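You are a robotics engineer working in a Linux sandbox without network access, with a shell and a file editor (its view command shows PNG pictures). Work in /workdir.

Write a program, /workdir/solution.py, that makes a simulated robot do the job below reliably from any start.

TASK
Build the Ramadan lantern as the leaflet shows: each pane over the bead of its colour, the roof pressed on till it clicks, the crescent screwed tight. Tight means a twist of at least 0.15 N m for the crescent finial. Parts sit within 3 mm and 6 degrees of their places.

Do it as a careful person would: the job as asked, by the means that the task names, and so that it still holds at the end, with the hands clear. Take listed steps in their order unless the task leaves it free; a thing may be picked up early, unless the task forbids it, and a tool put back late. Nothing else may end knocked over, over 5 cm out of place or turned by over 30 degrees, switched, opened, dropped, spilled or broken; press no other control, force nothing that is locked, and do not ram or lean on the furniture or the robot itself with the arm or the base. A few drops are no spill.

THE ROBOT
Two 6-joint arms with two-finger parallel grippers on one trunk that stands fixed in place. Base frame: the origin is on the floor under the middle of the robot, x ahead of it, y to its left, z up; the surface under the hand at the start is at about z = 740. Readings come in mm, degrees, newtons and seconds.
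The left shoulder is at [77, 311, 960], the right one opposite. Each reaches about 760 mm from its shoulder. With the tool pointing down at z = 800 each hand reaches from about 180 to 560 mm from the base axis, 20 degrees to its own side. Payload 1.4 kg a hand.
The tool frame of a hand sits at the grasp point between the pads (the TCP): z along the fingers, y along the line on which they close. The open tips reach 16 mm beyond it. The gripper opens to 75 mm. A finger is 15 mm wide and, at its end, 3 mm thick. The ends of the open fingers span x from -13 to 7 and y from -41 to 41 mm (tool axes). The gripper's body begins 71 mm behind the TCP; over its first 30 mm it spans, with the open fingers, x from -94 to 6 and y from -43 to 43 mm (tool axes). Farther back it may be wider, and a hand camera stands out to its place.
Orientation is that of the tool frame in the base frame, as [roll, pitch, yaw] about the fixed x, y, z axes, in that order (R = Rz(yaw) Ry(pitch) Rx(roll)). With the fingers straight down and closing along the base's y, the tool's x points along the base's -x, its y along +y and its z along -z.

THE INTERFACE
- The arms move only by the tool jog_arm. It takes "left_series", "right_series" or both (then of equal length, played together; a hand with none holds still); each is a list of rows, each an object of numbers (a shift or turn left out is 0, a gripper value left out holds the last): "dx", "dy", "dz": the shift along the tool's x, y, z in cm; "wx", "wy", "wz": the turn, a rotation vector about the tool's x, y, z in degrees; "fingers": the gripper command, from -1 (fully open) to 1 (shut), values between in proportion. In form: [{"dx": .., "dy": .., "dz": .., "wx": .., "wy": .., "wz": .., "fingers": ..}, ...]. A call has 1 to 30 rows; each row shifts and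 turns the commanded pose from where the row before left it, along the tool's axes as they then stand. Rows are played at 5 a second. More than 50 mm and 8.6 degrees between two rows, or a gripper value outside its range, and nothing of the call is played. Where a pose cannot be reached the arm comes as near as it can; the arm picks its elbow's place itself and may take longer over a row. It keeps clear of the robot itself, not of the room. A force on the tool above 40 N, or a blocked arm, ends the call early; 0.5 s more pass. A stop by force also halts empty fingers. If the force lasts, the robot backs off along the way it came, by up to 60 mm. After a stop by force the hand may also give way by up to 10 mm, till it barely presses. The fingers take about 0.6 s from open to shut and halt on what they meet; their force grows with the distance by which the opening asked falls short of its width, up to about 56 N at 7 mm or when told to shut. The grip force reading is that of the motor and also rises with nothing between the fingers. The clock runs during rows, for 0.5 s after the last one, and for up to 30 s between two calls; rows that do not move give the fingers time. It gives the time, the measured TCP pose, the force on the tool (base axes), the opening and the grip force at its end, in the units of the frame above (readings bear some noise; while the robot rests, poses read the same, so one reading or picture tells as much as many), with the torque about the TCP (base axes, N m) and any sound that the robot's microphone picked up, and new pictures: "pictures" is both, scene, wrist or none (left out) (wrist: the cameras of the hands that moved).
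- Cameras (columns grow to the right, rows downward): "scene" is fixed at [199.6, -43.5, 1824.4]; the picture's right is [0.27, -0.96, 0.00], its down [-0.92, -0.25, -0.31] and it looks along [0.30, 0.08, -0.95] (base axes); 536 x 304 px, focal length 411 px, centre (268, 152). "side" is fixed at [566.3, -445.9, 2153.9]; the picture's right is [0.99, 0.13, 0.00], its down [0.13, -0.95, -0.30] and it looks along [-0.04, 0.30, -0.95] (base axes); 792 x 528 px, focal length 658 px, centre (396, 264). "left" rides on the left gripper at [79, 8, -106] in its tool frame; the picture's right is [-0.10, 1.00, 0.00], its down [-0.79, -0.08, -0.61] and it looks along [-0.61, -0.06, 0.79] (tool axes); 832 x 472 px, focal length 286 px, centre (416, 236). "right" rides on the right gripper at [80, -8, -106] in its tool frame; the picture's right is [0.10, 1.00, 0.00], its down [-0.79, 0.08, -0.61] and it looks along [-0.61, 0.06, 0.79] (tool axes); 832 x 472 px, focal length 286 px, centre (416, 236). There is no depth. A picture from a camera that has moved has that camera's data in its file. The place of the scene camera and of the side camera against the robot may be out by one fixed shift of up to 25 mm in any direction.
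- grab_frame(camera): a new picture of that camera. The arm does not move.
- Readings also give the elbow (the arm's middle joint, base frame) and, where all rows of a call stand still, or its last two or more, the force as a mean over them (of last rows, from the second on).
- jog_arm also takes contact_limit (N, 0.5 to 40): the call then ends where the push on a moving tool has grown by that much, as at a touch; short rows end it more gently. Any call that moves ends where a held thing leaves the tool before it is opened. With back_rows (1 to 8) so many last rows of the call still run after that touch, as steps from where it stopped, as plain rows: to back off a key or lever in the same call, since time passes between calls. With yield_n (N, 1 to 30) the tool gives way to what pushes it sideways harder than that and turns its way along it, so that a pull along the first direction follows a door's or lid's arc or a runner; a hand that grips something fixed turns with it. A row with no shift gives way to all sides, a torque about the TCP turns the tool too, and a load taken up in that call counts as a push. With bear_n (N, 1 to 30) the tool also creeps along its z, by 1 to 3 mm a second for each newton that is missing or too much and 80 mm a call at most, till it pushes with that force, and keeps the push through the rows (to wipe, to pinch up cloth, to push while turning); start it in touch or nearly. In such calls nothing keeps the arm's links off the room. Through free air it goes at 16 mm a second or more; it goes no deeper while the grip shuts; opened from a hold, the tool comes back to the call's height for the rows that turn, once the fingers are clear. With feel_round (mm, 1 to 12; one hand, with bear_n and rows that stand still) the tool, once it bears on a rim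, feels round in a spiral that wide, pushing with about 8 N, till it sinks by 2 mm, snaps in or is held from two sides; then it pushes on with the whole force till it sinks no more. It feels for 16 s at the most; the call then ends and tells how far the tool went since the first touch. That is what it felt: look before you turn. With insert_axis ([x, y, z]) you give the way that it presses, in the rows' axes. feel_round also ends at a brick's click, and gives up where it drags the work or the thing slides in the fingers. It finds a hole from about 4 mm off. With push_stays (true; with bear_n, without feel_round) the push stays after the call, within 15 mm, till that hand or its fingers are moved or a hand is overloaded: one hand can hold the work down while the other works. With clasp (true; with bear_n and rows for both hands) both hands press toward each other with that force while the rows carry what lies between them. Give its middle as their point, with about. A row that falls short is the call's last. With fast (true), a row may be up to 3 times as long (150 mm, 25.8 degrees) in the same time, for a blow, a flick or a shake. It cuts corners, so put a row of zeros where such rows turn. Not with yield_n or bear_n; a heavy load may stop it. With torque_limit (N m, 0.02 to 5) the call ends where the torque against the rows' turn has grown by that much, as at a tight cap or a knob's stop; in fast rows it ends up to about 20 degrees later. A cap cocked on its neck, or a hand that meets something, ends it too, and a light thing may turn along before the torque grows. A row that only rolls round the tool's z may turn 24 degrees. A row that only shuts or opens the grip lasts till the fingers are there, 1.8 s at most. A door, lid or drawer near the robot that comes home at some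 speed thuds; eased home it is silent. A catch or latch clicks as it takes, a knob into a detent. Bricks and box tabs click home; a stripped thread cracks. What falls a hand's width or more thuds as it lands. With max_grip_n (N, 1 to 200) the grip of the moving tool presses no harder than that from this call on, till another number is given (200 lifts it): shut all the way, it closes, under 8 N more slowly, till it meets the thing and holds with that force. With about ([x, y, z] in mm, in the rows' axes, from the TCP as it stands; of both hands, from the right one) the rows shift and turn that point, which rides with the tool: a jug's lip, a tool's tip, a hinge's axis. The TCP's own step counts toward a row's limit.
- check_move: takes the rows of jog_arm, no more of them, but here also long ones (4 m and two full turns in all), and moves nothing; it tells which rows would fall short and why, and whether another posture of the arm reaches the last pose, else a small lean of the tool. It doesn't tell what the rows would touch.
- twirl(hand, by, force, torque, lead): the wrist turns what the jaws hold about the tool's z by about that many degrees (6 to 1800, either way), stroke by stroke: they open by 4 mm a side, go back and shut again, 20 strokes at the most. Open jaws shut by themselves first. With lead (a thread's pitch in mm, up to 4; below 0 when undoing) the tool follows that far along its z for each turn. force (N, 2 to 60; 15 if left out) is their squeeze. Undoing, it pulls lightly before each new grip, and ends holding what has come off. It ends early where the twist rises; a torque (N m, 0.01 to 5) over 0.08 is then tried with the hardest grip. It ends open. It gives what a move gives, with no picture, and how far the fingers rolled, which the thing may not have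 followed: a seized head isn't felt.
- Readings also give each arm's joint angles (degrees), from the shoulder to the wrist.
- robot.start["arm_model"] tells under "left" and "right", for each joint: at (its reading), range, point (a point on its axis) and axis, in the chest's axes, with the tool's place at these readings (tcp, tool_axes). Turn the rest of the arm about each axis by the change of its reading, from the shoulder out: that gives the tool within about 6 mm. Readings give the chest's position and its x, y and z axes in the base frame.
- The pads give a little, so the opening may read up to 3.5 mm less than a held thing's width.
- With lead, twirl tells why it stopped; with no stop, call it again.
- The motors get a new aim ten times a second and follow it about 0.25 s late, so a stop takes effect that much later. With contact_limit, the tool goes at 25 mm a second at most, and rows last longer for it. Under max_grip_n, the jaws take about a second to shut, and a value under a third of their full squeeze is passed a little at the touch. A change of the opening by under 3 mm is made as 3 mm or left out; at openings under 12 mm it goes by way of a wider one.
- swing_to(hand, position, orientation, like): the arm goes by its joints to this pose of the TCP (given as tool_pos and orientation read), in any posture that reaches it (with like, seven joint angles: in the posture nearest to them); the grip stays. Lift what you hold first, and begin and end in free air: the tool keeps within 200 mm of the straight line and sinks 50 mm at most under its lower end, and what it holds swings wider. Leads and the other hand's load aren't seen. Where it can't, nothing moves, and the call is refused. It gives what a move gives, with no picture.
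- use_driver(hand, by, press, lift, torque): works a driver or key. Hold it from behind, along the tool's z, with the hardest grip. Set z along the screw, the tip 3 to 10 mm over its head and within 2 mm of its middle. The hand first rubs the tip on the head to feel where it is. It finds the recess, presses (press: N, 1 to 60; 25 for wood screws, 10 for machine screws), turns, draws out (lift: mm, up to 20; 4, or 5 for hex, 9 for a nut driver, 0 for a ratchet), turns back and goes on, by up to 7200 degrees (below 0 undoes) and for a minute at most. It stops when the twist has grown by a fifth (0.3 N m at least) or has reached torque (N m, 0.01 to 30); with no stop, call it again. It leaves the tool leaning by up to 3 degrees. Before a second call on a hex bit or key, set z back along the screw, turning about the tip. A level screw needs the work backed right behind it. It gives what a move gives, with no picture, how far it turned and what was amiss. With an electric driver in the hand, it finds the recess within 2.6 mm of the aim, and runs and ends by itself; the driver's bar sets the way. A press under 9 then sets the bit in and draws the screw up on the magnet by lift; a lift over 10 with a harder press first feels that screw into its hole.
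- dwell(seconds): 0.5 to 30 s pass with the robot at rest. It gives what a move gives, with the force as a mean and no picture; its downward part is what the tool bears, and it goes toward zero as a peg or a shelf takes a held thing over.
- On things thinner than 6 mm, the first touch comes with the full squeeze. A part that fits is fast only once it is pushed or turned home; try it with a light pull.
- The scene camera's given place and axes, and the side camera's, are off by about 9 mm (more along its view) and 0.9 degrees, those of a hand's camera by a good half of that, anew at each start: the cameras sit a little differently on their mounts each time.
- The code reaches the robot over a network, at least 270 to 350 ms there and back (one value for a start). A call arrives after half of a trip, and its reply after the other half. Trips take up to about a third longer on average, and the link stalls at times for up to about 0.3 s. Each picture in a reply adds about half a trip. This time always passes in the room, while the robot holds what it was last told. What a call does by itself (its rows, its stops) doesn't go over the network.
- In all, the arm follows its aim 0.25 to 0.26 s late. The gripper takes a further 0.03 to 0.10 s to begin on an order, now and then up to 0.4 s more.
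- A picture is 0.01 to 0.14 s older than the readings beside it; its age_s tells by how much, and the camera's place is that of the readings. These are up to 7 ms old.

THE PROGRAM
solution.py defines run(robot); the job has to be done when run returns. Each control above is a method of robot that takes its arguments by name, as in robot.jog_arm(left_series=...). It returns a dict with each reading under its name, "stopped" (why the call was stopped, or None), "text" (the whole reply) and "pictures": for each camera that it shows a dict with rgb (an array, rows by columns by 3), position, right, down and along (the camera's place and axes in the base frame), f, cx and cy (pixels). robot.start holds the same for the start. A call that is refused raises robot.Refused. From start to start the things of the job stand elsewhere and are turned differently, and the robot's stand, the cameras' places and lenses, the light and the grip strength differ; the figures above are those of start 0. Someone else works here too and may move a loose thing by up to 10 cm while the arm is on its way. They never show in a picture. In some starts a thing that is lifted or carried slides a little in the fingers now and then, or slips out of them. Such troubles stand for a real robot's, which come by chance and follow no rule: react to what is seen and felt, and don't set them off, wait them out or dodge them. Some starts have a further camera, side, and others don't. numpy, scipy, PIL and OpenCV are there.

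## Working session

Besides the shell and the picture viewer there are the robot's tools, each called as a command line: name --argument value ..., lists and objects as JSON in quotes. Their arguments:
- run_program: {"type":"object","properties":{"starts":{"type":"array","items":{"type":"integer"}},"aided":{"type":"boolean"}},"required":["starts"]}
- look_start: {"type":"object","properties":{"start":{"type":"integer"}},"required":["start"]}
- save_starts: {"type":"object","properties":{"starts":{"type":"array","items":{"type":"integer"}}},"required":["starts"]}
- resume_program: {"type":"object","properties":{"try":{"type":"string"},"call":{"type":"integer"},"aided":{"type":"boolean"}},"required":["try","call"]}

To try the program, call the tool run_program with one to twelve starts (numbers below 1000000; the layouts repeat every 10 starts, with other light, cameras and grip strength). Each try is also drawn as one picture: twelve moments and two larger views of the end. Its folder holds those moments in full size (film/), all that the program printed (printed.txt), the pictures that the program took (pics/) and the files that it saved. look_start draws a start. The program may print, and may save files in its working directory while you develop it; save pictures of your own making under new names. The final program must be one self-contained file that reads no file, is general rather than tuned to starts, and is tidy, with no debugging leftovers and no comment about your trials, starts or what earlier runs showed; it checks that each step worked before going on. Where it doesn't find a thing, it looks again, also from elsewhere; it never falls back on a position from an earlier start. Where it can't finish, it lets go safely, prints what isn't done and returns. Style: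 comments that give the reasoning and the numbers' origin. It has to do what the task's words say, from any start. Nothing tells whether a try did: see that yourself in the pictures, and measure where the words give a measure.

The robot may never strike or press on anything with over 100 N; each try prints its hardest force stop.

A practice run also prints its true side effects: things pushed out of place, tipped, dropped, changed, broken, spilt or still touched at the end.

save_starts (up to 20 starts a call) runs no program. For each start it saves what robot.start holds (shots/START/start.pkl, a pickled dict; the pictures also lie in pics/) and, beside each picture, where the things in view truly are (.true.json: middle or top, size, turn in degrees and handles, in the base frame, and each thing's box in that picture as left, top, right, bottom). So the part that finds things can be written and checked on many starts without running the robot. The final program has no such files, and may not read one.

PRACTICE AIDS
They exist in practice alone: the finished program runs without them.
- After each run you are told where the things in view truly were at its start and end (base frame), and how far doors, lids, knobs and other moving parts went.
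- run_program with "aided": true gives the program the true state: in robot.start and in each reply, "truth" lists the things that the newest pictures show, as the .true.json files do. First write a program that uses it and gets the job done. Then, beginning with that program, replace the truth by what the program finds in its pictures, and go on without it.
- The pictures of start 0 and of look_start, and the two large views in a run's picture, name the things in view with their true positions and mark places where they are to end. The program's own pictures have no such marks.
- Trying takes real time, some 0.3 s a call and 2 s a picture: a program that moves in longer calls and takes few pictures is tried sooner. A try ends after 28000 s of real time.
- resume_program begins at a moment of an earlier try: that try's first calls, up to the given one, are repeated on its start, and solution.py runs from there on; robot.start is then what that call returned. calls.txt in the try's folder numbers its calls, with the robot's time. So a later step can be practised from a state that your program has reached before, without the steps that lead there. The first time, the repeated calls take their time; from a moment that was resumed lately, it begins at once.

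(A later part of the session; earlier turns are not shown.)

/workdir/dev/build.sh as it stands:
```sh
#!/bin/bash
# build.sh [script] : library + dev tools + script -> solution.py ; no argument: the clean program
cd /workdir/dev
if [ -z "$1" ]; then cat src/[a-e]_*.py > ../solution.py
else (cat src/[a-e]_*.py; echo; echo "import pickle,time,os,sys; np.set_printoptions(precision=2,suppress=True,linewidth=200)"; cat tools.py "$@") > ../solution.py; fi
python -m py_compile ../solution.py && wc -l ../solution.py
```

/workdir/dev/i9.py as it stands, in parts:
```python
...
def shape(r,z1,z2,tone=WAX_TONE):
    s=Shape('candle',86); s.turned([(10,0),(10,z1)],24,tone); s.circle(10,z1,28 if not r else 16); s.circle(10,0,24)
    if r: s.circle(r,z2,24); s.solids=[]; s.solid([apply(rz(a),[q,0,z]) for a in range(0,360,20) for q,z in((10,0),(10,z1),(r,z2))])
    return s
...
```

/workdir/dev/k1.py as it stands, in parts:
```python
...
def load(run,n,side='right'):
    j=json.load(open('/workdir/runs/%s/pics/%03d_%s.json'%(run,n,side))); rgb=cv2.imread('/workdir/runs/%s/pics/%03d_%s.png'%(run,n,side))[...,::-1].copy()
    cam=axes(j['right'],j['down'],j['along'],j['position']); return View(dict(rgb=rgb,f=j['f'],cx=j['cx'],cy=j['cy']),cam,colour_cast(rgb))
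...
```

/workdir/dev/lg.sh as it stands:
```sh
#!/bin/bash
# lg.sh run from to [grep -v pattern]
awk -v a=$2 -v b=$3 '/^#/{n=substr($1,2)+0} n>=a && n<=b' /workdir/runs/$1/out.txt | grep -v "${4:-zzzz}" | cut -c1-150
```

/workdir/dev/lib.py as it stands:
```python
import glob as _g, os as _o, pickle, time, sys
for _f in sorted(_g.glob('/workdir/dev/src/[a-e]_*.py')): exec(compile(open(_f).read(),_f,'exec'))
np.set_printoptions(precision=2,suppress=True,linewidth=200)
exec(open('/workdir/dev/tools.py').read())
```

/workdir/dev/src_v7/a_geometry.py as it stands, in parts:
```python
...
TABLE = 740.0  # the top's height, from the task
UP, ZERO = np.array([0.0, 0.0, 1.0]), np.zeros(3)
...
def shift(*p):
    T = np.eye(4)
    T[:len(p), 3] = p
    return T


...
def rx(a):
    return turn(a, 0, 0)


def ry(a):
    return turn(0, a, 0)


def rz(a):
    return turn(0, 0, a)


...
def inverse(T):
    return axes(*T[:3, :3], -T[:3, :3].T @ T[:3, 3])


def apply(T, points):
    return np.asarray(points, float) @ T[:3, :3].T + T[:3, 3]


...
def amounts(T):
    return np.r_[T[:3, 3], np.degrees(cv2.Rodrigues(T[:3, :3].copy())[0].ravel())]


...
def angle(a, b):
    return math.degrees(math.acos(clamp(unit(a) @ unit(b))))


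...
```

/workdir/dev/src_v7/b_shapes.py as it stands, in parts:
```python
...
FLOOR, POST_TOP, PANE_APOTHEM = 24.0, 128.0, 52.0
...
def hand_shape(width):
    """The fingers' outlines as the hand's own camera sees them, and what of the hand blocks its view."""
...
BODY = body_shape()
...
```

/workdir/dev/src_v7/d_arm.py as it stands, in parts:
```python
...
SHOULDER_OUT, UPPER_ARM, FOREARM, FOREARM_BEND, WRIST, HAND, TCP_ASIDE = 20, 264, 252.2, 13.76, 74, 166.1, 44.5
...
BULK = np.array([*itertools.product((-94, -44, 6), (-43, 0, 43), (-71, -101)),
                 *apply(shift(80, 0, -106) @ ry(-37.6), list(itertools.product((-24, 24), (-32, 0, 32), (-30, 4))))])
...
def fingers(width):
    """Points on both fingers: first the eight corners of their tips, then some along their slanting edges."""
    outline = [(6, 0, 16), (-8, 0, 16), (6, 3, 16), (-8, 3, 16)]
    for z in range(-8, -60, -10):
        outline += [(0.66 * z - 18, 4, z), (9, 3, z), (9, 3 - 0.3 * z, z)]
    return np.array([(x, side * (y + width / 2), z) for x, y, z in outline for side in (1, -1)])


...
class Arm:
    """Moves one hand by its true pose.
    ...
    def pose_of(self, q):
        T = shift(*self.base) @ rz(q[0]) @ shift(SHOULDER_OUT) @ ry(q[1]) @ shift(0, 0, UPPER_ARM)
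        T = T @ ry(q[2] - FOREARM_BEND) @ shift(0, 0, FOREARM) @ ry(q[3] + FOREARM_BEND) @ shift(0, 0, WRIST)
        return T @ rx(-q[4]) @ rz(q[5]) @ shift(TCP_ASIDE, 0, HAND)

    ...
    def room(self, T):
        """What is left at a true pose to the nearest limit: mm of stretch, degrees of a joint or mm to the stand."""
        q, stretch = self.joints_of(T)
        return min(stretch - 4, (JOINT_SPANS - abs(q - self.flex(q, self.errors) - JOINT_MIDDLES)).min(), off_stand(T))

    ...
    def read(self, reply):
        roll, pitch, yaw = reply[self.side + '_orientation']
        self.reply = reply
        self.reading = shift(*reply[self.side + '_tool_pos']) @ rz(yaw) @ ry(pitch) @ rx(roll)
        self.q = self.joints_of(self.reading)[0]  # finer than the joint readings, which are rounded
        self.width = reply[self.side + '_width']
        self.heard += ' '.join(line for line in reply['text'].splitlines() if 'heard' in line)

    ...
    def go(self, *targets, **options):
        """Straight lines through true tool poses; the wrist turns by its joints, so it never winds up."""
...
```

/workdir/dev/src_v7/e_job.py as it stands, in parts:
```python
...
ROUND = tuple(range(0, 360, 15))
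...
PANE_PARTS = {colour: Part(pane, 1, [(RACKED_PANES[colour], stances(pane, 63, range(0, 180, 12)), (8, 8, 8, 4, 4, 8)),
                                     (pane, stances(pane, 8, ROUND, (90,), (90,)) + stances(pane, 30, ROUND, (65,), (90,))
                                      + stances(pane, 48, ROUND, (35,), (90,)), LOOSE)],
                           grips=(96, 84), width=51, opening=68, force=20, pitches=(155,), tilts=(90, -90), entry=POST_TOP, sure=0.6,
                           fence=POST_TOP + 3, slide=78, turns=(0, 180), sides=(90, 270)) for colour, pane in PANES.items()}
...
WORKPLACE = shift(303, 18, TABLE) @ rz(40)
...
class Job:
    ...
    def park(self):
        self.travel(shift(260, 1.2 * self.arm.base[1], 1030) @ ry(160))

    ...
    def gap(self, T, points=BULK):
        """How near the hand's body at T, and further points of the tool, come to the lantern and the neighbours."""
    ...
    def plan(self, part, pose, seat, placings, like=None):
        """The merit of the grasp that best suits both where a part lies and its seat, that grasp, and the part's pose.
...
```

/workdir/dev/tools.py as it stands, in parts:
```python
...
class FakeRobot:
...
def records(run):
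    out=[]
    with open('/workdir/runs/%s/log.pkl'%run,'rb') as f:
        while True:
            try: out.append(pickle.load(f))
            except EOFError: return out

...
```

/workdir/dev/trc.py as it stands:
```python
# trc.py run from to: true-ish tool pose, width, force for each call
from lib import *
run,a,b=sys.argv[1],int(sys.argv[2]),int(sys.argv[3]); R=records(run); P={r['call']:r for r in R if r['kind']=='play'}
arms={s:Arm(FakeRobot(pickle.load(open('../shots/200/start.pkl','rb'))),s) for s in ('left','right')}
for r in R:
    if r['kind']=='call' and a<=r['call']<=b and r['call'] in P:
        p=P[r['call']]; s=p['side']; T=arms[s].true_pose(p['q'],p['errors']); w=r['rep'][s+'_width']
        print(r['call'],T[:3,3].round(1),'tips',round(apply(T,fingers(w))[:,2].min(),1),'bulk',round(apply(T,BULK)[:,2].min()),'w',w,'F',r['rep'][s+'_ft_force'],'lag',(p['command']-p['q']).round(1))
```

View /workdir/pics/m.png

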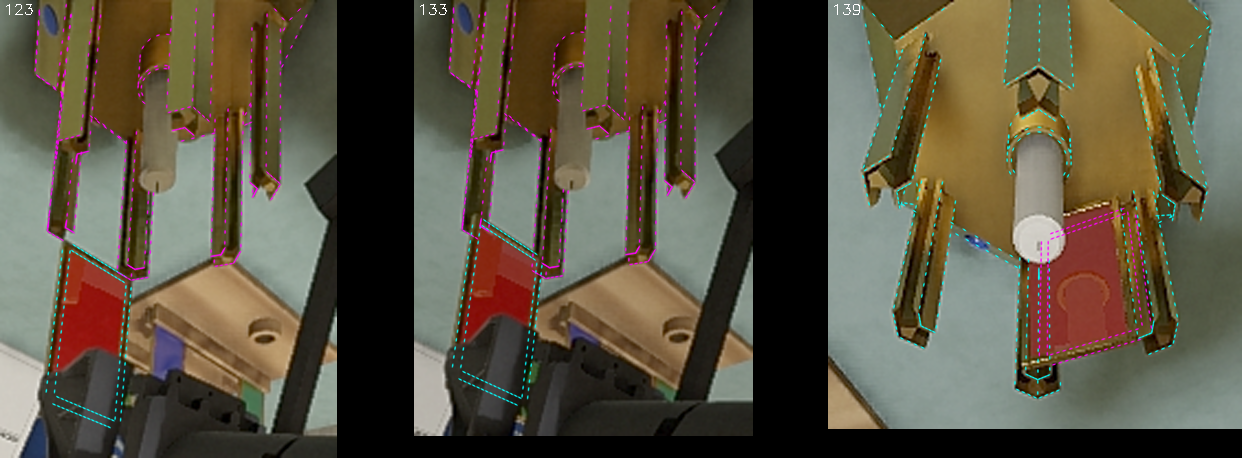

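```bash
cd /workdir/runs; for d in $(ls | grep -E '^0(2[0-9]|3[0-9])_'); do f=$d/out.txt; [ -f $f ] || f=$d/printed.txt; n=$(grep -c '=====' $f); s=$(grep -v '^#' $f | grep -E 'left the tool|slipped' | sed -E 's/: .*row ([0-9]+).*/(r\1)/; s/: it slipped.*/(s)/' | tr '\n' ' '); dr=$(grep -c DROP $f); echo "$d parts=$n drops=$dr $s"; done | awk '{print}' | cut -c1-150 | grep -v 'parts=0 drops=0 $' | awk '{if (NF>3) print; else n++; } END{print n" without slips"}'
```

```text
027_start120 parts=10 drops=0 roof(r6) 
032_start149 parts=6 drops=0 blue pane(r19) 
034_start153 parts=0 drops=0 finial(r10) finial(r16) finial(r6) 
036_start3000 parts=10 drops=3 red pane(r7) blue pane(r4) blue pane(r4) blue pane(r2) 
036_start3001 parts=10 drops=3 roof(r6) 
036_start3002 parts=8 drops=3 green pane(r2) 
036_start3003 parts=10 drops=3 blue pane(r6) blue pane(r6) 
036_start3004 parts=10 drops=3 red pane(r6) 
036_start3007 parts=10 drops=3 blue pane(r4) blue pane(r3) blue pane(r6) blue pane(r4) 
036_start4005 parts=9 drops=3 candle(r21) 
49 without slips
```

```bash
cd /workdir/dev; cat src/c_vision.py
```

```text
# ---------------------------------------------------------------- vision

# score: the share of the expected edges that are there, 0 to 1; count: how many edge points were in view;
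# info: the inverse covariance of the pose, for steps in the thing's own axes.
Fit = namedtuple('Fit', 'pose score count info')
NO_FIT = Fit(None, 0.0, 0, None)
FAR_EDGE = 690  # beyond this x the arms take nothing, and the leaflet's drawings and the groceries begin


def best_fit(fits):
    return max(fits, key=lambda fit: fit.score, default=NO_FIT)


def colour_cast(rgb):
    """How much too red and too yellow a wrist picture is. The gripper, dark at its foot, serves as a grey card."""
    height, width, _ = rgb.shape
    patch = np.log(cv2.blur(rgb[height * 7 // 10:, width * 3 // 8:width * 5 // 8].astype(np.float32), (5, 5)) + 4)
    r, g, b = np.median(patch[patch.sum(2) <= np.median(patch.sum(2))], axis=0)
    # It reads 0.07 and 0.24 under the room's lamps; brighter things take on four fifths of a change in that.
    return 0.8 * (r - g - 0.07), 0.8 * ((r + g) / 2 - b - 0.24)


class View:
    """One wrist picture, with the camera's pose and the things known to stand in the way."""

    def __init__(self, picture, camera, cast=(0, 0)):
        self.rgb = picture['rgb']
        self.f = picture['f']
        self.centre = np.array([picture['cx'], picture['cy']]) - 0.5
        self.camera = camera
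        self.blockers = []  # (shape, pose)
        self.maps = {}
        # Logarithms make an edge as strong in shadow as in light; the offset keeps dark grain down.
        # Brass on wood differs more in hue than in brightness, so two colour channels join in.
        r, g, b = np.moveaxis(np.log(cv2.GaussianBlur(self.rgb.astype(np.float32), (0, 0), 0.6) + 18), 2, 0)
        self.tones = np.dstack([(r + g + b) / 3, 1.4 * (r - g), 1.2 * ((r + g) / 2 - b)])
        # Ratios of the channels hardly change with the light. The bounds lie midway between the materials;
        # wood, at up to 0.5 in redness and 0.45 of its yellowness, falls between brass and copper.
        # Glass lets its ground shine through: over wood, green turns olive and blue turns mauve.
        r, g, b = np.moveaxis(np.log(cv2.GaussianBlur(self.rgb.astype(np.float32), (0, 0), 1.0) + 4), 2, 0)
        red, yellow = r - g - cast[0], (r + g) / 2 - b - cast[1]
        self.paints = np.array([(red > 0.6) & (red > 0.75 * yellow),
                                (red < np.clip(0.35 * yellow - 0.33, -0.33, -0.08)) & (yellow > -0.3),
                                (yellow < np.clip(red - 0.22, -0.3, 0.1)) & (red < 0.6),
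                                (yellow > 0.85) & (red > -0.1) & (red < 0.37 * yellow),
                                (red > 0.57) & (red > 0.42 * yellow) & (red < 0.75 * yellow),
                                (abs(red - 0.08) < 0.15) & (abs(yellow - 0.25) < 0.35) & (g > 3.7)])

    def pixels(self, local):
        return local[..., :2] / local[..., 2:] * self.f + self.centre

    def shows(self, points):
        """Which base-frame points are in the picture with nothing known in front of them."""
        local = apply(inverse(self.camera), points)
        u = self.pixels(local)
        shown = (local[:, 2] > 15) & (u > 2).all(1) & (u < np.array(self.rgb.shape[1::-1]) - 3).all(1)
        for shape, T in self.blockers:
            back = inverse(T)
            shown[shown] = ~shape.hides(apply(back, self.camera[:3, 3]), apply(back, points[shown]), 1.0)
        return shown

    def edges(self, shape, T, solid=True):
        """The visible edge points of a shape at pose T: own coordinates, pixels, pixel normals and tones."""
        seen = inverse(self.camera) @ T
        eye = inverse(seen)[:3, 3]
        marks = shape.edges(eye)
        marks = marks[self.shows(apply(T, marks[:, 0]))]
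        if solid:
            marks = marks[~shape.hides(eye, marks[:, 0], -0.25)]
        return (marks[:, 0], *self.project(seen, marks), marks[:, 2])

    def project(self, seen, marks):
        u = self.pixels(apply(seen, marks[:, 0]))
        run = self.pixels(apply(seen, marks[:, 0] + 0.1 * marks[:, 1])) - u
        return u, np.c_[-run[:, 1], run[:, 0]] / (np.linalg.norm(run, axis=1)[:, None] + 1e-9)

    def colours(self, shape, T):
        """For each spot of a shape that is in view: whether the picture has its colour there."""
        spots = shape.spots[self.shows(apply(T, shape.spots[:, :3]))]
        seen = inverse(self.camera) @ T
        spots = spots[~shape.hides(inverse(seen)[:3, 3], spots[:, :3], -0.25)]
        column, row = np.rint(self.pixels(apply(seen, spots[:, :3]))).astype(int).T
        return self.paints[spots[:, 3].astype(int), row, column]

    def share(self, shape, T):
        matches = self.colours(shape, T)
        return matches.sum() / max(len(matches), 4)

    def blank(self, shape, T):
        """Takes the colours of a known thing out of the picture, so that none of it passes for another thing."""
        local = apply(inverse(self.camera) @ T, shape.points())
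        outline = self.pixels(local[local[:, 2] > 30]).astype(np.int32)
        if len(outline):
            covered = cv2.fillConvexPoly(np.zeros(self.rgb.shape[:2], np.uint8), cv2.convexHull(outline), 1)
            self.paints[:, cv2.dilate(covered, np.ones((5, 5))) > 0] = False
        self.blockers.append((shape, T))

    def clutter(self, spot, radius):
        """The share of a patch of the table that is hidden or differs in hue from the rest of it."""
        points = np.array([apply(shift(*spot) @ rz(a), [r, 0, 0]) for r in np.linspace(8, radius, 6) for a in range(0, 360, 15)])
        shown = self.shows(points)
        if shown.mean() < 0.5:
            return 1.0
        column, row = np.rint(self.pixels(apply(inverse(self.camera), points[shown]))).astype(int).T
        hues = self.tones[row, column, 1:]
        return float((np.linalg.norm(hues - np.median(hues, axis=0), axis=1) > 0.3).mean() + 0.1 * (1 - shown.mean()))

    def peaks(self, u, normals, tones, reach):
        """The four strongest edges along each normal: offsets in pixels and strengths from 0 to 1."""
        offsets = np.arange(-reach - 1, reach + 1.01, 0.5)
        across = u[:, None] + offsets[:, None] * normals[:, None]
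        profile = 0
        for along in (-1.5, 0, 1.5):
            at = (across + along * normals[:, None, ::-1] * [1, -1]).astype(np.float32)
            profile = profile + cv2.remap(self.tones, at, None, cv2.INTER_CUBIC, borderMode=cv2.BORDER_REPLICATE) / 3
        change = profile[:, 2:] - profile[:, :-2]
        slope = np.where(tones.any(1)[:, None], np.einsum('nkj,nj->nk', change, tones), np.linalg.norm(change, axis=2))
        before, here, after = slope[:, :-2], slope[:, 1:-1], slope[:, 2:]
        tops = np.where((here > before) & (here >= after) & (here > 0), here, 0)
        best = np.argsort(-tops, 1)[:, :4]
        tops, before, here, after = (np.take_along_axis(v, best, 1) for v in (tops, before, here, after))
        between = 0.25 * (before - after) / np.minimum(before - 2 * here + after, -1e-6)
        return offsets[2:-2][best] + between, tops ** 2 / (tops ** 2 + 0.07 ** 2)  # grain stays under 0.07

    def fit(self, shape, guess, spread=4.0, doubt=(10, 10, 10, 4, 4, 4), solid=True, pivot=np.eye(4)):
        """Pulls a shape onto the picture's edges, first from spread pixels away, then from ever nearer.

        doubt is how far the guess may be out, as a step in the axes of a pivot that is fixed to the thing.
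        """
        scaled = np.array([amounts(inverse(pivot) @ step(x / 10) @ pivot) * 10 / doubt for x in np.eye(6)])
        T, prior = guess, scaled @ scaled.T
        for sigma in np.geomspace(spread, 0.9, 2 + int(2.2 * math.log(spread))):
            points, u, normals, tones = self.edges(shape, T, solid)
            if len(points) < 12:
                return NO_FIT
            offsets, strengths = self.peaks(u, normals, tones, max(3, round(2.5 * sigma)))
            for _ in range(4):
                seen = inverse(self.camera) @ T
                local = apply(seen, points)
                gaps = offsets - ((self.pixels(local) - u) * normals).sum(1)[:, None]
                pull = strengths * np.exp(-0.5 * (gaps / sigma) ** 2)
                total = pull.sum(1)
                error, weight = (pull * gaps).sum(1) / (total + 1e-9), total / (total + 0.2)
                rate = np.c_[normals, -(normals * local[:, :2]).sum(1) / local[:, 2]]
                rate = rate * (self.f / local[:, 2:]) @ seen[:3, :3]
                # Neighbouring points err together, so each counts for a quarter.
                jacobian = np.c_[rate, np.radians(np.cross(points, rate))] / (2 * sigma)
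                info = jacobian.T @ (jacobian * weight[:, None])
                drive = jacobian.T @ (weight * error) / (2 * sigma) - prior @ amounts(inverse(guess) @ T)
                T = T @ step(np.linalg.solve(info + prior, drive))
        return Fit(T, float(np.minimum(pull.max(1) / 0.8, 1).mean()), len(points), info)

    def refit(self, shape, guess, doubt, good, tries):
        """Fits from the guess and, unless that is good, from poses scattered within the doubt about its middle."""
        best, dice = self.fit(shape, guess, 4, doubt), np.random.default_rng(0)
        for _ in range(tries):
            if best.score > good:
                break
            start = guess @ about(shape.middle, step(dice.normal(0, 0.6, 6) * doubt))
            best = best_fit([best, self.fit(shape, start, 8, doubt)])
        return best

    def edge_map(self, tone):
        """For 16 directions and at half size: how much more a pixel lies near such an edge than its surroundings."""
        if tone not in self.maps:
            smooth = cv2.GaussianBlur(self.tones, (0, 0), 0.8)
            gx, gy = (cv2.Sobel(smooth, cv2.CV_32F, *order) / 8 for order in ((1, 0), (0, 1)))
            maps = []
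            for a in np.arange(16) * math.pi / 8:
                across, along = gx * math.cos(a) + gy * math.sin(a), gy * math.cos(a) - gx * math.sin(a)
                if any(tone):
                    slope = across @ np.float32(tone) - abs(along @ np.float32(tone))
                else:
                    slope = np.linalg.norm(across, axis=2) - np.linalg.norm(along, axis=2)
                slope = np.maximum(slope, 0) ** 2
                near = cv2.dilate(slope / (slope + 0.05 ** 2), np.ones((3, 3)))[::2, ::2]
                near = cv2.GaussianBlur(near, (0, 0), 0.8) - 0.8 * cv2.blur(near, (15, 15))
                maps.append(np.pad(near[1:-1, 1:-1], 1))
            self.maps[tone] = np.array(maps)
        return self.maps[tone]

    def search(self, shape, stances, around, radius, keep=8):
        """Likely poses of a shape: each stance (a pose with its middle over the origin) is slid over the table.

        Its outline is worked out once for each 60 mm square that has its colour, then only shifted in the picture.
        """
        back, found = inverse(self.camera), []
        slides = np.mgrid[-30:30:2.5, -30:30:2.5].reshape(2, -1).T
        squares = 60.0 * np.arange(-round(radius / 60), round(radius / 60) + 1)
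        paint = np.pad(self.paints[int(shape.spots[0, 3]), 2:-2, 2:-2], 2)[::2, ::2]

        def gather(maps, layers, u, moves):
            at = np.rint(u / 2).astype(np.int32)
            column, row = (np.clip(at[:, k, None] + moves[:, k], 0, maps.shape[-1 - k] - 1) for k in (0, 1))
            return maps.ravel()[(layers * maps.shape[-2] + row) * maps.shape[-1] + column].sum(0)

        for x, y in ((around[0] + x, around[1] + y) for x in squares for y in squares if math.hypot(x, y) < radius + 42):
            middle = apply(shift(x, y) @ stances[0], shape.middle)
            local = apply(back, middle + np.c_[slides, np.zeros(len(slides))])
            if local[:, 2].min() < 40:
                continue
            moves = np.rint((self.pixels(local) - self.pixels(apply(back, middle))) / 2).astype(np.int32)
            free = None
            for stance in stances:
                seen = back @ shift(x, y) @ stance
                eye, spots = inverse(seen)[:3, 3], shape.spots[shape.spots[:, 3] == shape.spots[0, 3], :3]
                spots = spots[~shape.hides(eye, spots, -0.25)]
                painted = gather(paint, 0, self.pixels(apply(seen, spots)), moves) / max(len(spots), 4)
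                if painted.max() < 0.35:
                    continue
                if free is None:
                    free = self.shows(apply(self.camera, local)) & (apply(self.camera, local)[:, 0] < FAR_EDGE)
                if not free.any():
                    break
                marks = shape.edges(eye)
                marks = marks[::1 + len(marks) // 200]
                marks = marks[~shape.hides(eye, marks[:, 0], -0.25)]
                u, normals = self.project(seen, marks)
                bins = np.rint(np.arctan2(normals[:, 1], normals[:, 0]) * 8 / math.pi).astype(np.int32)[:, None] % 16
                total = 0
                for tone in set(map(tuple, marks[:, 2])):
                    some = (marks[:, 2] == tone).all(1)
                    total = total + gather(self.edge_map(tone), bins[some], u[some], moves)
                total = free * (total / max(len(marks), 30) + 0.1) * np.minimum(painted, 0.7)
                found.append((total.max(), shift(*slides[total.argmax()] + (x, y)) @ stance))
        return [T for _, T in sorted(found, key=lambda entry: -entry[0])[:keep]]
```

```bash
cd /workdir/dev; ./lg.sh 036_start3000 560 580 | cut -c1-260 | head -30; grep -h -m3 'out of reach' ../runs/036_start3000/out.txt | cut -c1-400; grep -h -m2 'out of reach' ../runs/036_start3002/out.txt | cut -c1-400;  python - <<'E'
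from lib import *
R={r['call']:r for r in records('036_start3004') if r['kind']=='call'}
a=Arm(FakeRobot(pickle.load(open('../shots/200/start.pkl','rb'))),'left')
for c in (290,291,336,368,371,378,381,286):
    a.read(dict(R[c]['rep'],text='')); T=a.reading; q=a.q
    w=apply(T,[-TCP_ASIDE,0,-HAND]); print(c,'tcp',T[:3,3].round(),'wrist',w.round(),'elbow',R[c]['rep']['left_elbow'],'bulk ymax',apply(T,BULK)[:,1].max().round(),'q',q.round())
R={r['call']:r for r in records('036_start3000') if r['kind']=='call'}
for c in (567,568,578):
    a.read(dict(R[c]['rep'],text='')); T=a.reading; q=a.q
    w=apply(T,[-TCP_ASIDE,0,-HAND]); print(c,'tcp',T[:3,3].round(),'wrist',w.round(),'q',q.round(),a.room(T))
E
```

```text
#561 short 10.42 True
#563 grip 51.2 [ 1.64 -0.17 14.6 ]
#564 turn 14.52 0
#566 lantern 0.72 444 [319.6 26.9 739.1 | yaw -16.0 tilt 0.0]
#566 errors [ 0.    0.05  0.07  0.12 -0.68 -1.   -0.05 -0.59 -0.81] [319.7 26.9 739.2 | yaw -16.0 tilt 0.0]
#566 NEAR -30.41 14 -24.29 37.84
#567 lantern 0.79 367 [323.8 25.7 739.0 | yaw -16.1 tilt 0.1]
#568 TEXT left hand out of reach, approached as far as the arm can: row 12 (row 12: the arm would meet the other arm; short by 8.0 mm and 2.0 degrees)
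green pane: the arm fell short; trying again
#571 TEXT left hand out of reach, approached as far as the arm can: row 1 (row 1: the arm would meet the other arm; short by 10.0 mm and 1.0 degrees)
#573 turn 14.52 0
#576 lantern 0.75 440 [319.1 26.5 739.5 | yaw -16.0 tilt 0.1]
#576 errors [-0.    0.08  0.03  0.13 -0.7  -0.98 -0.06 -0.59 -0.87] [319.2 26.5 739.6 | yaw -16.0 tilt 0.1]
#576 NEAR -30.62 14 -24.5 37.84
#577 lantern 0.79 368 [323.5 26.1 739.4 | yaw -16.1 tilt 0.1]
#578 TEXT left hand out of reach, approached as far as the arm can: row 12 (row 12: the arm would meet the other arm; short by 10.0 mm and 2.0 degrees
green pane: the arm fell short; trying again
#568 TEXT left hand out of reach, approached as far as the arm can: row 12 (row 12: the arm would meet the other arm; short by 8.0 mm and 2.0 degrees)
#571 TEXT left hand out of reach, approached as far as the arm can: row 1 (row 1: the arm would meet the other arm; short by 10.0 mm and 1.0 degrees)
#578 TEXT left hand out of reach, approached as far as the arm can: row 12 (row 12: the arm would meet the other arm; short by 10.0 mm and 2.0 degrees)
#1120 TEXT right hand out of reach, approached as far as the arm can: row 3 (row 3: the arm would meet the robot's body; short by 20.0 mm and 6.0 degrees)
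#1141 TEXT right hand out of reach, approached as far as the arm can: row 3 (row 3: the arm would meet the robot's body; short by 18.0 mm and 5.0 degrees)
290 tcp [424. 508. 895.] wrist [ 424.  520. 1067.] elbow [198.1, 383.1, 1183.0] bulk ymax 591.0 q [31. 32. 82. 53. -2. -4.]
291 tcp [429. 495. 948.] wrist [ 413.  580. 1096.] elbow [221.0, 426.9, 1148.0] bulk ymax 612.0 q [ 38.  44.  54.  86. -15. -51.]
336 tcp [457. 538. 914.] wrist [ 469.  583. 1079.] elbow [265.1, 442.1, 1090.1] bulk ymax 643.0 q [ 35.  60.  29.  88.  -7. -12.]
368 tcp [452. 536. 913.] wrist [ 467.  583. 1078.] elbow [264.0, 441.8, 1092.9] bulk ymax 643.0 q [ 35.  60.  30.  88.  -7. -15.]
371 tcp [424. 502. 941.] wrist [ 411.  580. 1094.] elbow [217.1, 425.0, 1153.0] bulk ymax 620.0 q [ 39.  43.  57.  82. -13. -43.]
378 tcp [461. 541. 908.] wrist [ 474.  584. 1074.] elbow [268.1, 442.9, 1085.0] bulk ymax 643.0 q [34. 62. 28. 87. -8. -6.]
381 tcp [424. 501. 944.] wrist [ 411.  580. 1097.] elbow [216.9, 425.0, 1152.0] bulk ymax 618.0 q [ 39.  43.  56.  83. -14. -45.]
286 tcp [475. 476. 771.] wrist [515. 369. 899.] elbow [304.1, 336.8, 1094.1] bulk ymax 537.0 q [ 9. 59. 73. 53. 26. 77.]
567 tcp [ 273.  364. 1035.] wrist [ 251.  360. 1205.] q [ 18. -20. 109.  70.  -6.  20.] 17.963409556860057
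568 tcp [347.  38. 998.] wrist [ 228.    6. 1117.] q [-60.   8. 104.  42.  57. -58.] 30.63316130066847
578 tcp [346.  41. 994.] wrist [ 227.    9. 1114.] q [-60.   8. 106.  42.  57. -58.] 30.69859421838114
```

View /workdir/start0/pics/000_side.png

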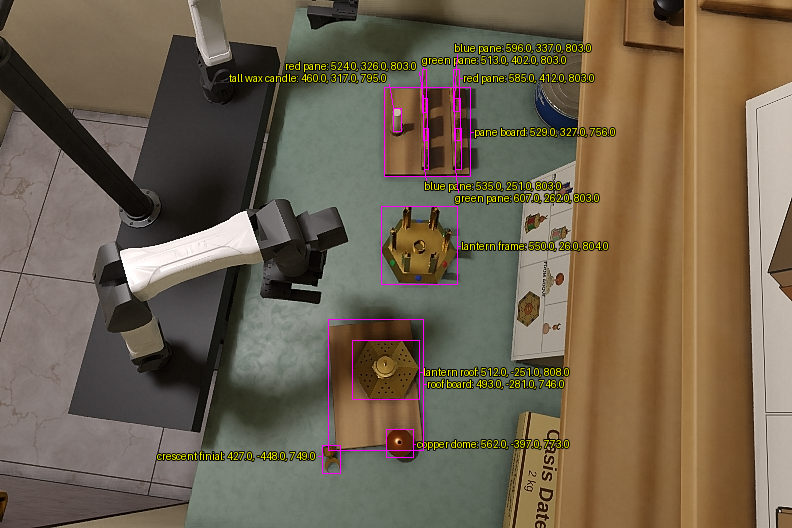

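```bash
cd /workdir/dev; cat > m2.py <<'E'
from lib import *
job=Job(FakeRobot(pickle.load(open('../shots/200/start.pkl','rb')))); job.frame=WORKPLACE
part=PANE_PARTS['red']
for giver,taker in ((job.right,job.left),(job.left,job.right)):
  for grip,pitch in ((18,90),(18,270),(32,90),(6,25),(6,335)):
    held=inverse(shift(0,0,grip)@rz(90)@ry(pitch)@shift(0,0,-14*(grip>6)))
    face=60 if taker is job.left else 240
    seat=rz(face)@shift(0,PANE_APOTHEM,FLOOR); placings={}; ways=[]; t=time.time(); n=0
    for (x,y,z),yaw,tilt in itertools.product([(450,0,200),(400,0,220)],ROUND[::2],(-90,-70,-50,-30,30,50,70,90)):
        pose=shift(x,y,TABLE+z)@rz(yaw)@rx(tilt)@shift(*-part.shape.middle); T=pose@inverse(held)
        if giver.room(T)>6 and T[2,2]<.1:
            n+=1; job.arm=taker; job.neighbours=[(BODY,T),(hand_shape(51),T)]
            m,g,p=job.plan(part,pose,seat,placings)
            if g is not None:
                U=p@g; job.frame=None; gap=job.gap(U,np.r_[BULK,fingers(68)]); job.neighbours=[(BODY,T)]; gb=job.gap(U); job.frame=WORKPLACE
                ways.append((round(m),x,yaw,tilt,'gap',round(gap),round(gb),'ang',round(angle(U[:3,2],T[:3,2])),'pitch',round(angle(g[:3,2],UP)),'room',round(giver.room(T)),round(taker.room(U))))
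    print(giver.side,grip,pitch,n,round(time.time()-t,1)); [print('   ',w) for w in sorted(ways,reverse=True)[:3]]
E
python m2.py; python - <<'E'
from lib import *
import glob
a=Arm(FakeRobot(pickle.load(open('../shots/200/start.pkl','rb'))),'left'); b=Arm(FakeRobot(pickle.load(open('../shots/200/start.pkl','rb'))),'right')
for d in sorted(glob.glob('../runs/03[1-3]_*')):
    run=d.split('/')[-1]; m={'left':[0,0],'right':[0,0]}
    for r in records(run):
        if r['kind']=='play':
            arm=a if r['side']=='left' else b; T=arm.pose_of(r['q']); w=apply(T,[-TCP_ASIDE,0,-HAND]); k=m[r['side']]; k[0]=max(k[0],round(abs(w[1]))); k[1]=max(k[1],round(abs(apply(T,BULK)[:,1]).max()))
    print(run,m)
E
```

```text
right 18 90 29 1.4
    (57, 400, 0, -50, 'gap', 18, 28, 'ang', 75, 'pitch', 165, 'room', 42, 28)
    (56, 400, 0, -30, 'gap', 36, 59, 'ang', 95, 'pitch', 175, 'room', 36, 26)
    (55, 450, 0, -30, 'gap', 36, 59, 'ang', 95, 'pitch', 175, 'room', 34, 23)
right 18 270 7 0.4
    (57, 400, 210, 50, 'gap', 18, 18, 'ang', 75, 'pitch', 165, 'room', 7, 46)
right 32 90 28 1.2
    (56, 400, 0, -30, 'gap', 29, 47, 'ang', 95, 'pitch', 175, 'room', 36, 26)
    (55, 450, 0, -30, 'gap', 29, 47, 'ang', 95, 'pitch', 175, 'room', 35, 23)
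    (52, 400, 0, -50, 'gap', 11, 14, 'ang', 75, 'pitch', 165, 'room', 41, 28)
right 6 25 18 1.4
    (46, 450, 0, -70, 'gap', 54, 107, 'ang', 120, 'pitch', 145, 'room', 13, 28)
    (46, 400, 0, -70, 'gap', 54, 107, 'ang', 120, 'pitch', 145, 'room', 15, 31)
    (-23, 400, 0, -90, 'gap', 62, 69, 'ang', 100, 'pitch', 125, 'room', 30, 31)
right 6 335 2 0.2
left 18 90 29 1.5
    (-11, 400, 180, -30, 'gap', 36, 59, 'ang', 95, 'pitch', 175, 'room', 36, 26)
    (-12, 400, 180, -50, 'gap', 18, 28, 'ang', 75, 'pitch', 165, 'room', 42, 28)
    (-15, 450, 180, -30, 'gap', 36, 59, 'ang', 95, 'pitch', 175, 'room', 34, 23)
left 18 270 7 0.4
    (-7, 400, 330, 50, 'gap', 18, 18, 'ang', 75, 'pitch', 165, 'room', 7, 46)
left 32 90 28 1.4
    (-11, 400, 180, -30, 'gap', 29, 47, 'ang', 95, 'pitch', 175, 'room', 36, 26)
    (-15, 450, 180, -30, 'gap', 29, 47, 'ang', 95, 'pitch', 175, 'room', 35, 23)
    (-17, 400, 180, -50, 'gap', 11, 14, 'ang', 75, 'pitch', 165, 'room', 41, 28)
left 6 25 18 1.6
    (52, 450, 180, -70, 'gap', 56, 98, 'ang', 115, 'pitch', 140, 'room', 13, 6)
    (50, 400, 180, -70, 'gap', 56, 98, 'ang', 115, 'pitch', 140, 'room', 15, 3)
    (43, 450, 180, -90, 'gap', 59, 66, 'ang', 95, 'pitch', 120, 'room', 28, 8)
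left 6 335 2 0.2
032_start134 {'left': [430, 488], 'right': [382, 438]}
032_start140 {'left': [411, 466], 'right': [382, 440]}
032_start141 {'left': [461, 524], 'right': [379, 440]}
032_start142 {'left': [410, 466], 'right': [383, 447]}
032_start143 {'left': [382, 441], 'right': [497, 573]}
032_start144 {'left': [429, 486], 'right': [381, 438]}
032_start145 {'left': [384, 440], 'right': [383, 440]}
032_start146 {'left': [385, 441], 'right': [381, 432]}
032_start147 {'left': [381, 441], 'right': [420, 489]}
032_start148 {'left': [380, 440], 'right': [395, 460]}
032_start149 {'left': [392, 448], 'right': [361, 406]}
032_start150 {'left': [412, 464], 'right': [381, 440]}
033_start134 {'left': [429, 486], 'right': [432, 498]}
033_start141 {'left': [462, 522], 'right': [483, 497]}
033_start142 {'left': [409, 466], 'right': [485, 512]}
033_start145 {'left': [360, 403], 'right': [649, 686]}
033_start146 {'left': [381, 437], 'right': [503, 583]}
033_start149 {'left': [393, 450], 'right': [538, 617]}
```

```bash
cd /workdir/dev; python - <<'E'
from lib import *
b=Arm(FakeRobot(pickle.load(open('../shots/200/start.pkl','rb'))),'right')
for run in ('033_start145','033_start149'):
  for r in records(run):
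    if r['kind']=='play' and r['side']=='right':
        T=b.pose_of(r['q']); w=apply(T,[-TCP_ASIDE,0,-HAND])
        if abs(w[1])>500: print(run,r['call'],T[:3,3].round(),w.round(),r['q'].round())
E
grep -n '=====' ../runs/033_start145/out.txt | tail -3; python - <<'E'
from PIL import Image
import glob
ims=[]
for s in range(200,210):
    f=glob.glob('/workdir/shots/%d/pics/000_scene.png'%s)
    if f: ims.append(Image.open(f[0]).convert('RGB'))
W,H=ims[0].size; m=Image.new('RGB',(W*3,H*4))
for i,im in enumerate(ims): m.paste(im,((i%3)*W,(i//3)*H))
m.save('/workdir/pics/m.png')
E
```

```text
033_start145 313 [ 532. -581.  924.] [ 493. -563. 1090.] [-31.  49.  51.  51.   2.   0.]
033_start145 314 [ 532. -581.  924.] [ 493. -563. 1090.] [-31.  49.  51.  51.   2.   0.]
033_start145 315 [ 599. -612.  824.] [ 537. -582.  981.] [-31.  65.  45.  34.  -6.  33.]
033_start145 316 [ 599. -612.  824.] [ 537. -582.  981.] [-31.  65.  45.  34.  -6.  33.]
033_start145 317 [ 597. -606.  825.] [ 517. -595.  976.] [-33.  61.  56.  23.   7.  21.]
033_start145 318 [ 595. -607.  800.] [ 515. -596.  952.] [-33.  62.  59.  19.   7.  21.]
033_start145 319 [ 593. -607.  791.] [ 514. -596.  943.] [-33.  63.  59.  18.   6.  20.]
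033_start145 320 [ 596. -608.  793.] [ 515. -596.  945.] [-33.  63.  59.  18.   6.  20.]
033_start145 321 [ 596. -608.  793.] [ 516. -596.  945.] [-33.  63.  59.  18.   6.  20.]
033_start145 322 [ 594. -609.  789.] [ 514. -597.  941.] [-33.  63.  59.  17.   6.  20.]
033_start145 323 [ 597. -607.  786.] [ 518. -595.  938.] [-33.  64.  58.  18.   6.  20.]
033_start145 324 [ 595. -610.  785.] [ 516. -598.  937.] [-33.  64.  58.  18.   6.  20.]
033_start145 325 [ 596. -608.  783.] [ 517. -597.  935.] [-33.  64.  58.  18.   6.  20.]
033_start145 326 [ 594. -607.  779.] [ 517. -597.  933.] [-33.  65.  58.  18.   6.  20.]
033_start145 327 [ 597. -610.  779.] [ 518. -599.  932.] [-33.  66.  57.  18.   6.  20.]
033_start145 328 [ 597. -609.  779.] [ 519. -598.  932.] [-33.  66.  57.  18.   6.  20.]
033_start145 329 [ 597. -609.  779.] [ 519. -598.  932.] [-33.  66.  57.  18.   6.  20.]
033_start145 330 [ 597. -609.  778.] [ 518. -598.  931.] [-33.  66.  57.  18.   6.  20.]
033_start145 331 [ 593. -607.  805.] [ 517. -597.  959.] [-33.  63.  55.  23.   6.  20.]
033_start145 357 [ 389. -540.  916.] [ 382. -541. 1087.] [-37.  25.  88.  50.   2.  -0.]
033_start145 358 [ 418. -557.  809.] [ 349. -647.  938.] [-50.  51.  80.  48.  29.  52.]
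033_start145 359 [ 423. -553.  807.] [ 392. -648.  947.] [-46.  61.  59.  69.  19.  53.]
033_start145 360 [ 423. -553.  807.] [ 393. -649.  947.] [-46.  61.  59.  69.  19.  53.]
033_start145 361 [ 425. -550.  784.] [ 396. -644.  925.] [-46.  62.  62.  64.  19.  54.]
033_start145 362 [ 427. -550.  775.] [ 396. -645.  915.] [-46.  63.  61.  64.  19.  54.]
033_start145 363 [ 424. -549.  773.] [ 394. -645.  913.] [-46.  63.  62.  64.  19.  54.]
033_start145 364 [ 425. -549.  771.] [ 395. -645.  911.] [-46.  64.  61.  64.  19.  54.]
033_start145 365 [ 425. -549.  770.] [ 395. -645.  910.] [-46.  64.  61.  64.  19.  54.]
033_start145 366 [ 425. -549.  770.] [ 396. -645.  910.] [-46.  64.  61.  64.  19.  54.]
033_start145 367 [ 425. -549.  770.] [ 395. -645.  910.] [-46.  64.  61.  64.  19.  54.]
033_start145 368 [ 426. -550.  770.] [ 397. -647.  908.] [-46.  65.  59.  65.  20.  54.]
033_start145 369 [ 425. -549.  800.] [ 398. -648.  938.] [-46.  63.  57.  70.  19.  54.]
033_start149 314 [ 511. -497.  811.] [ 476. -520.  978.] [-28.  46.  80.  34.   6.  27.]
033_start149 315 [ 511. -496.  838.] [ 476. -519. 1005.] [-28.  44.  77.  38.   6.  27.]
033_start149 317 [ 413. -535.  919.] [ 415. -538. 1091.] [-34.  31.  77.  57.   0.   1.]
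033_start149 318 [ 445. -558.  803.] [ 408. -536.  969.] [-34.  36. 102.  13.   2.  -6.]
033_start149 319 [ 444. -555.  782.] [ 409. -534.  950.] [-34.  38. 103.  10.   3.  -7.]
033_start149 320 [ 445. -553.  776.] [ 410. -530.  943.] [-33.  39. 104.   9.   1.  -4.]
033_start149 321 [ 445. -553.  775.] [ 411. -530.  942.] [-33.  39. 103.   9.   1.  -3.]
033_start149 322 [ 445. -552.  775.] [ 411. -530.  942.] [-33.  39. 103.   9.   1.  -3.]
033_start149 323 [ 445. -552.  773.] [ 411. -529.  940.] [-33.  39. 103.   9.   1.  -3.]
033_start149 324 [ 444. -554.  771.] [ 411. -531.  938.] [-33.  40. 103.   9.   1.  -3.]
033_start149 325 [ 445. -552.  768.] [ 412. -530.  936.] [-33.  40. 103.   8.   1.  -3.]
033_start149 326 [ 444. -552.  766.] [ 412. -530.  933.] [-33.  41. 103.   8.   1.  -3.]
033_start149 327 [ 443. -552.  763.] [ 412. -531.  931.] [-33.  41. 103.   8.   1.  -3.]
033_start149 328 [ 445. -552.  760.] [ 414. -531.  928.] [-33.  42. 102.   8.   1.  -3.]
033_start149 329 [ 444. -553.  758.] [ 413. -532.  926.] [-33.  42. 102.   8.   1.  -3.]
033_start149 330 [ 446. -553.  758.] [ 416. -532.  926.] [-33.  42. 102.   8.   1.  -3.]
033_start149 331 [ 444. -552.  789.] [ 415. -532.  957.] [-33.  38. 100.  15.   1.  -3.]
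226:#268 ===== roof
266:#311 ===== dome
303:#355 ===== finial
```

View /workdir/pics/m.png

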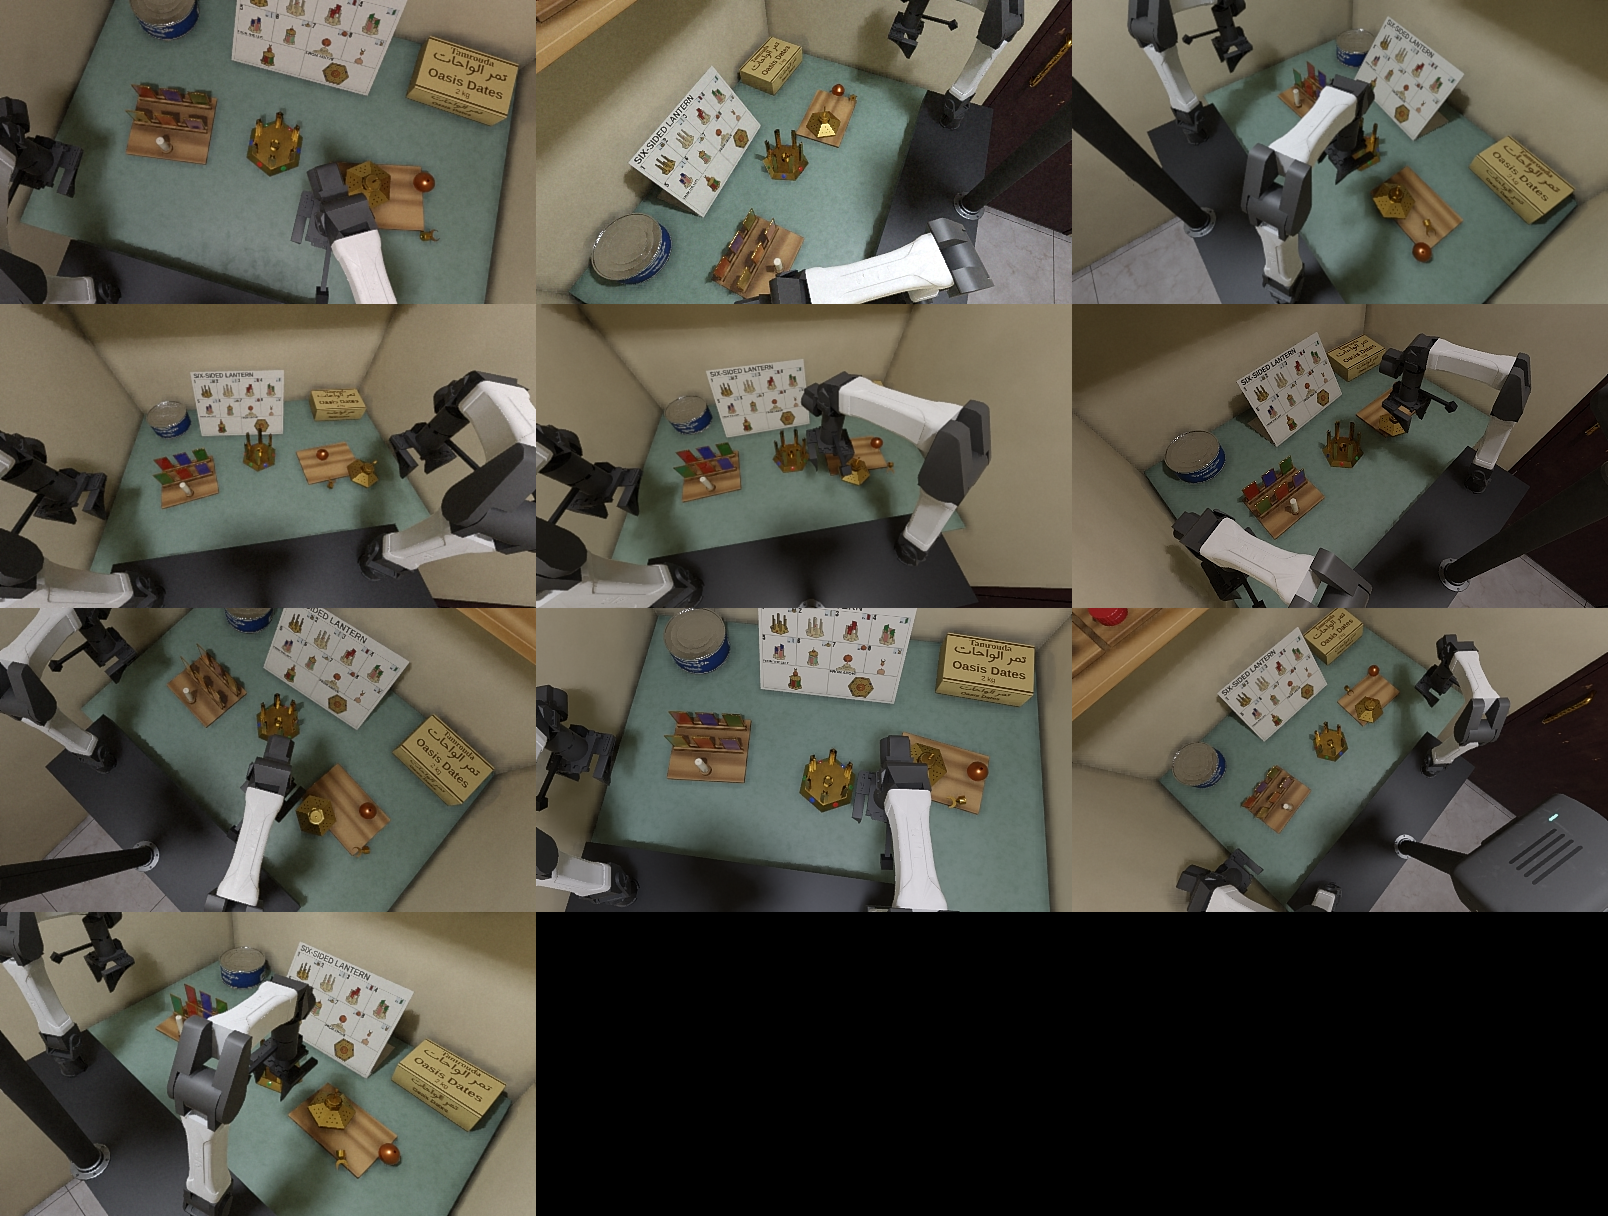

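```bash
cd /workdir/dev; grep -h 'STOP' ../runs/036_start153/out.txt | head -3 | cut -c1-250; python trc.py 036_start3000 567 572; cat > x_ho.py <<'E'
def run(robot):
    job=Job(robot); part=PANE_PARTS['red']; giver,taker=job.right,job.left
    job.arm=taker; job.park(); job.arm=giver; job.park()
    for grip,pitch,yaw,tilt in ((18,90,0,-30),(18,90,0,-50),(18,270,210,50),(32,90,0,-30),(6,25,0,-70)):
        held=inverse(shift(0,0,grip)@rz(90)@ry(pitch)@shift(0,0,-14*(grip>6)))
        pose=shift(410,0,TABLE+215)@rz(yaw)@rx(tilt)@shift(*-part.shape.middle); T=pose@inverse(held)
        try: giver.go(T,width=51)
        except Failed as e: print(e); continue
        print('giver',grip,pitch,yaw,tilt)
        job.arm=taker
        for side in (90,270):
          for p in range(135,215,10):
            U=pose@shift(0,0,96)@rz(side)@ry(p)
            if taker.room(U)<3: continue
            job.neighbours=[(BODY,T),(hand_shape(51),T)]; g=job.gap(U,np.r_[BULK,fingers(68)]); job.neighbours=[(BODY,T)]; gb=job.gap(U)
            x=amounts(inverse(taker.aim)@U)/[10,10,10,1,1,1]
            r=robot.check_move(left_series=[dict(zip(('dx','dy','dz','wx','wy','wz'),map(float,x)))])
            t=r['text'] if isinstance(r,dict) else str(r)
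            print('  ',side,p,'gap',round(g),round(gb),'OK' if 'other arm' not in t else 'MEET',t[:110].replace('\n',' ') if 'short' in t and 'other arm' not in t else t[t.find('short by'):][:25].replace('\n',' '))
E
./build.sh x_ho.py
```

```text
#449 STOP stopped in row 18 (left hand): the torque grew by the amount asked; the commanded pose is now the measured one
567 [ 236.6 -112.8 1081.9] tips 1065.6 bulk 1092 w 5.0 F [-0.9, 0.2, -2.2] lag [-0.3  0.5 -1.1  0.1  0.8 -0.1]
1990 ../solution.py
```

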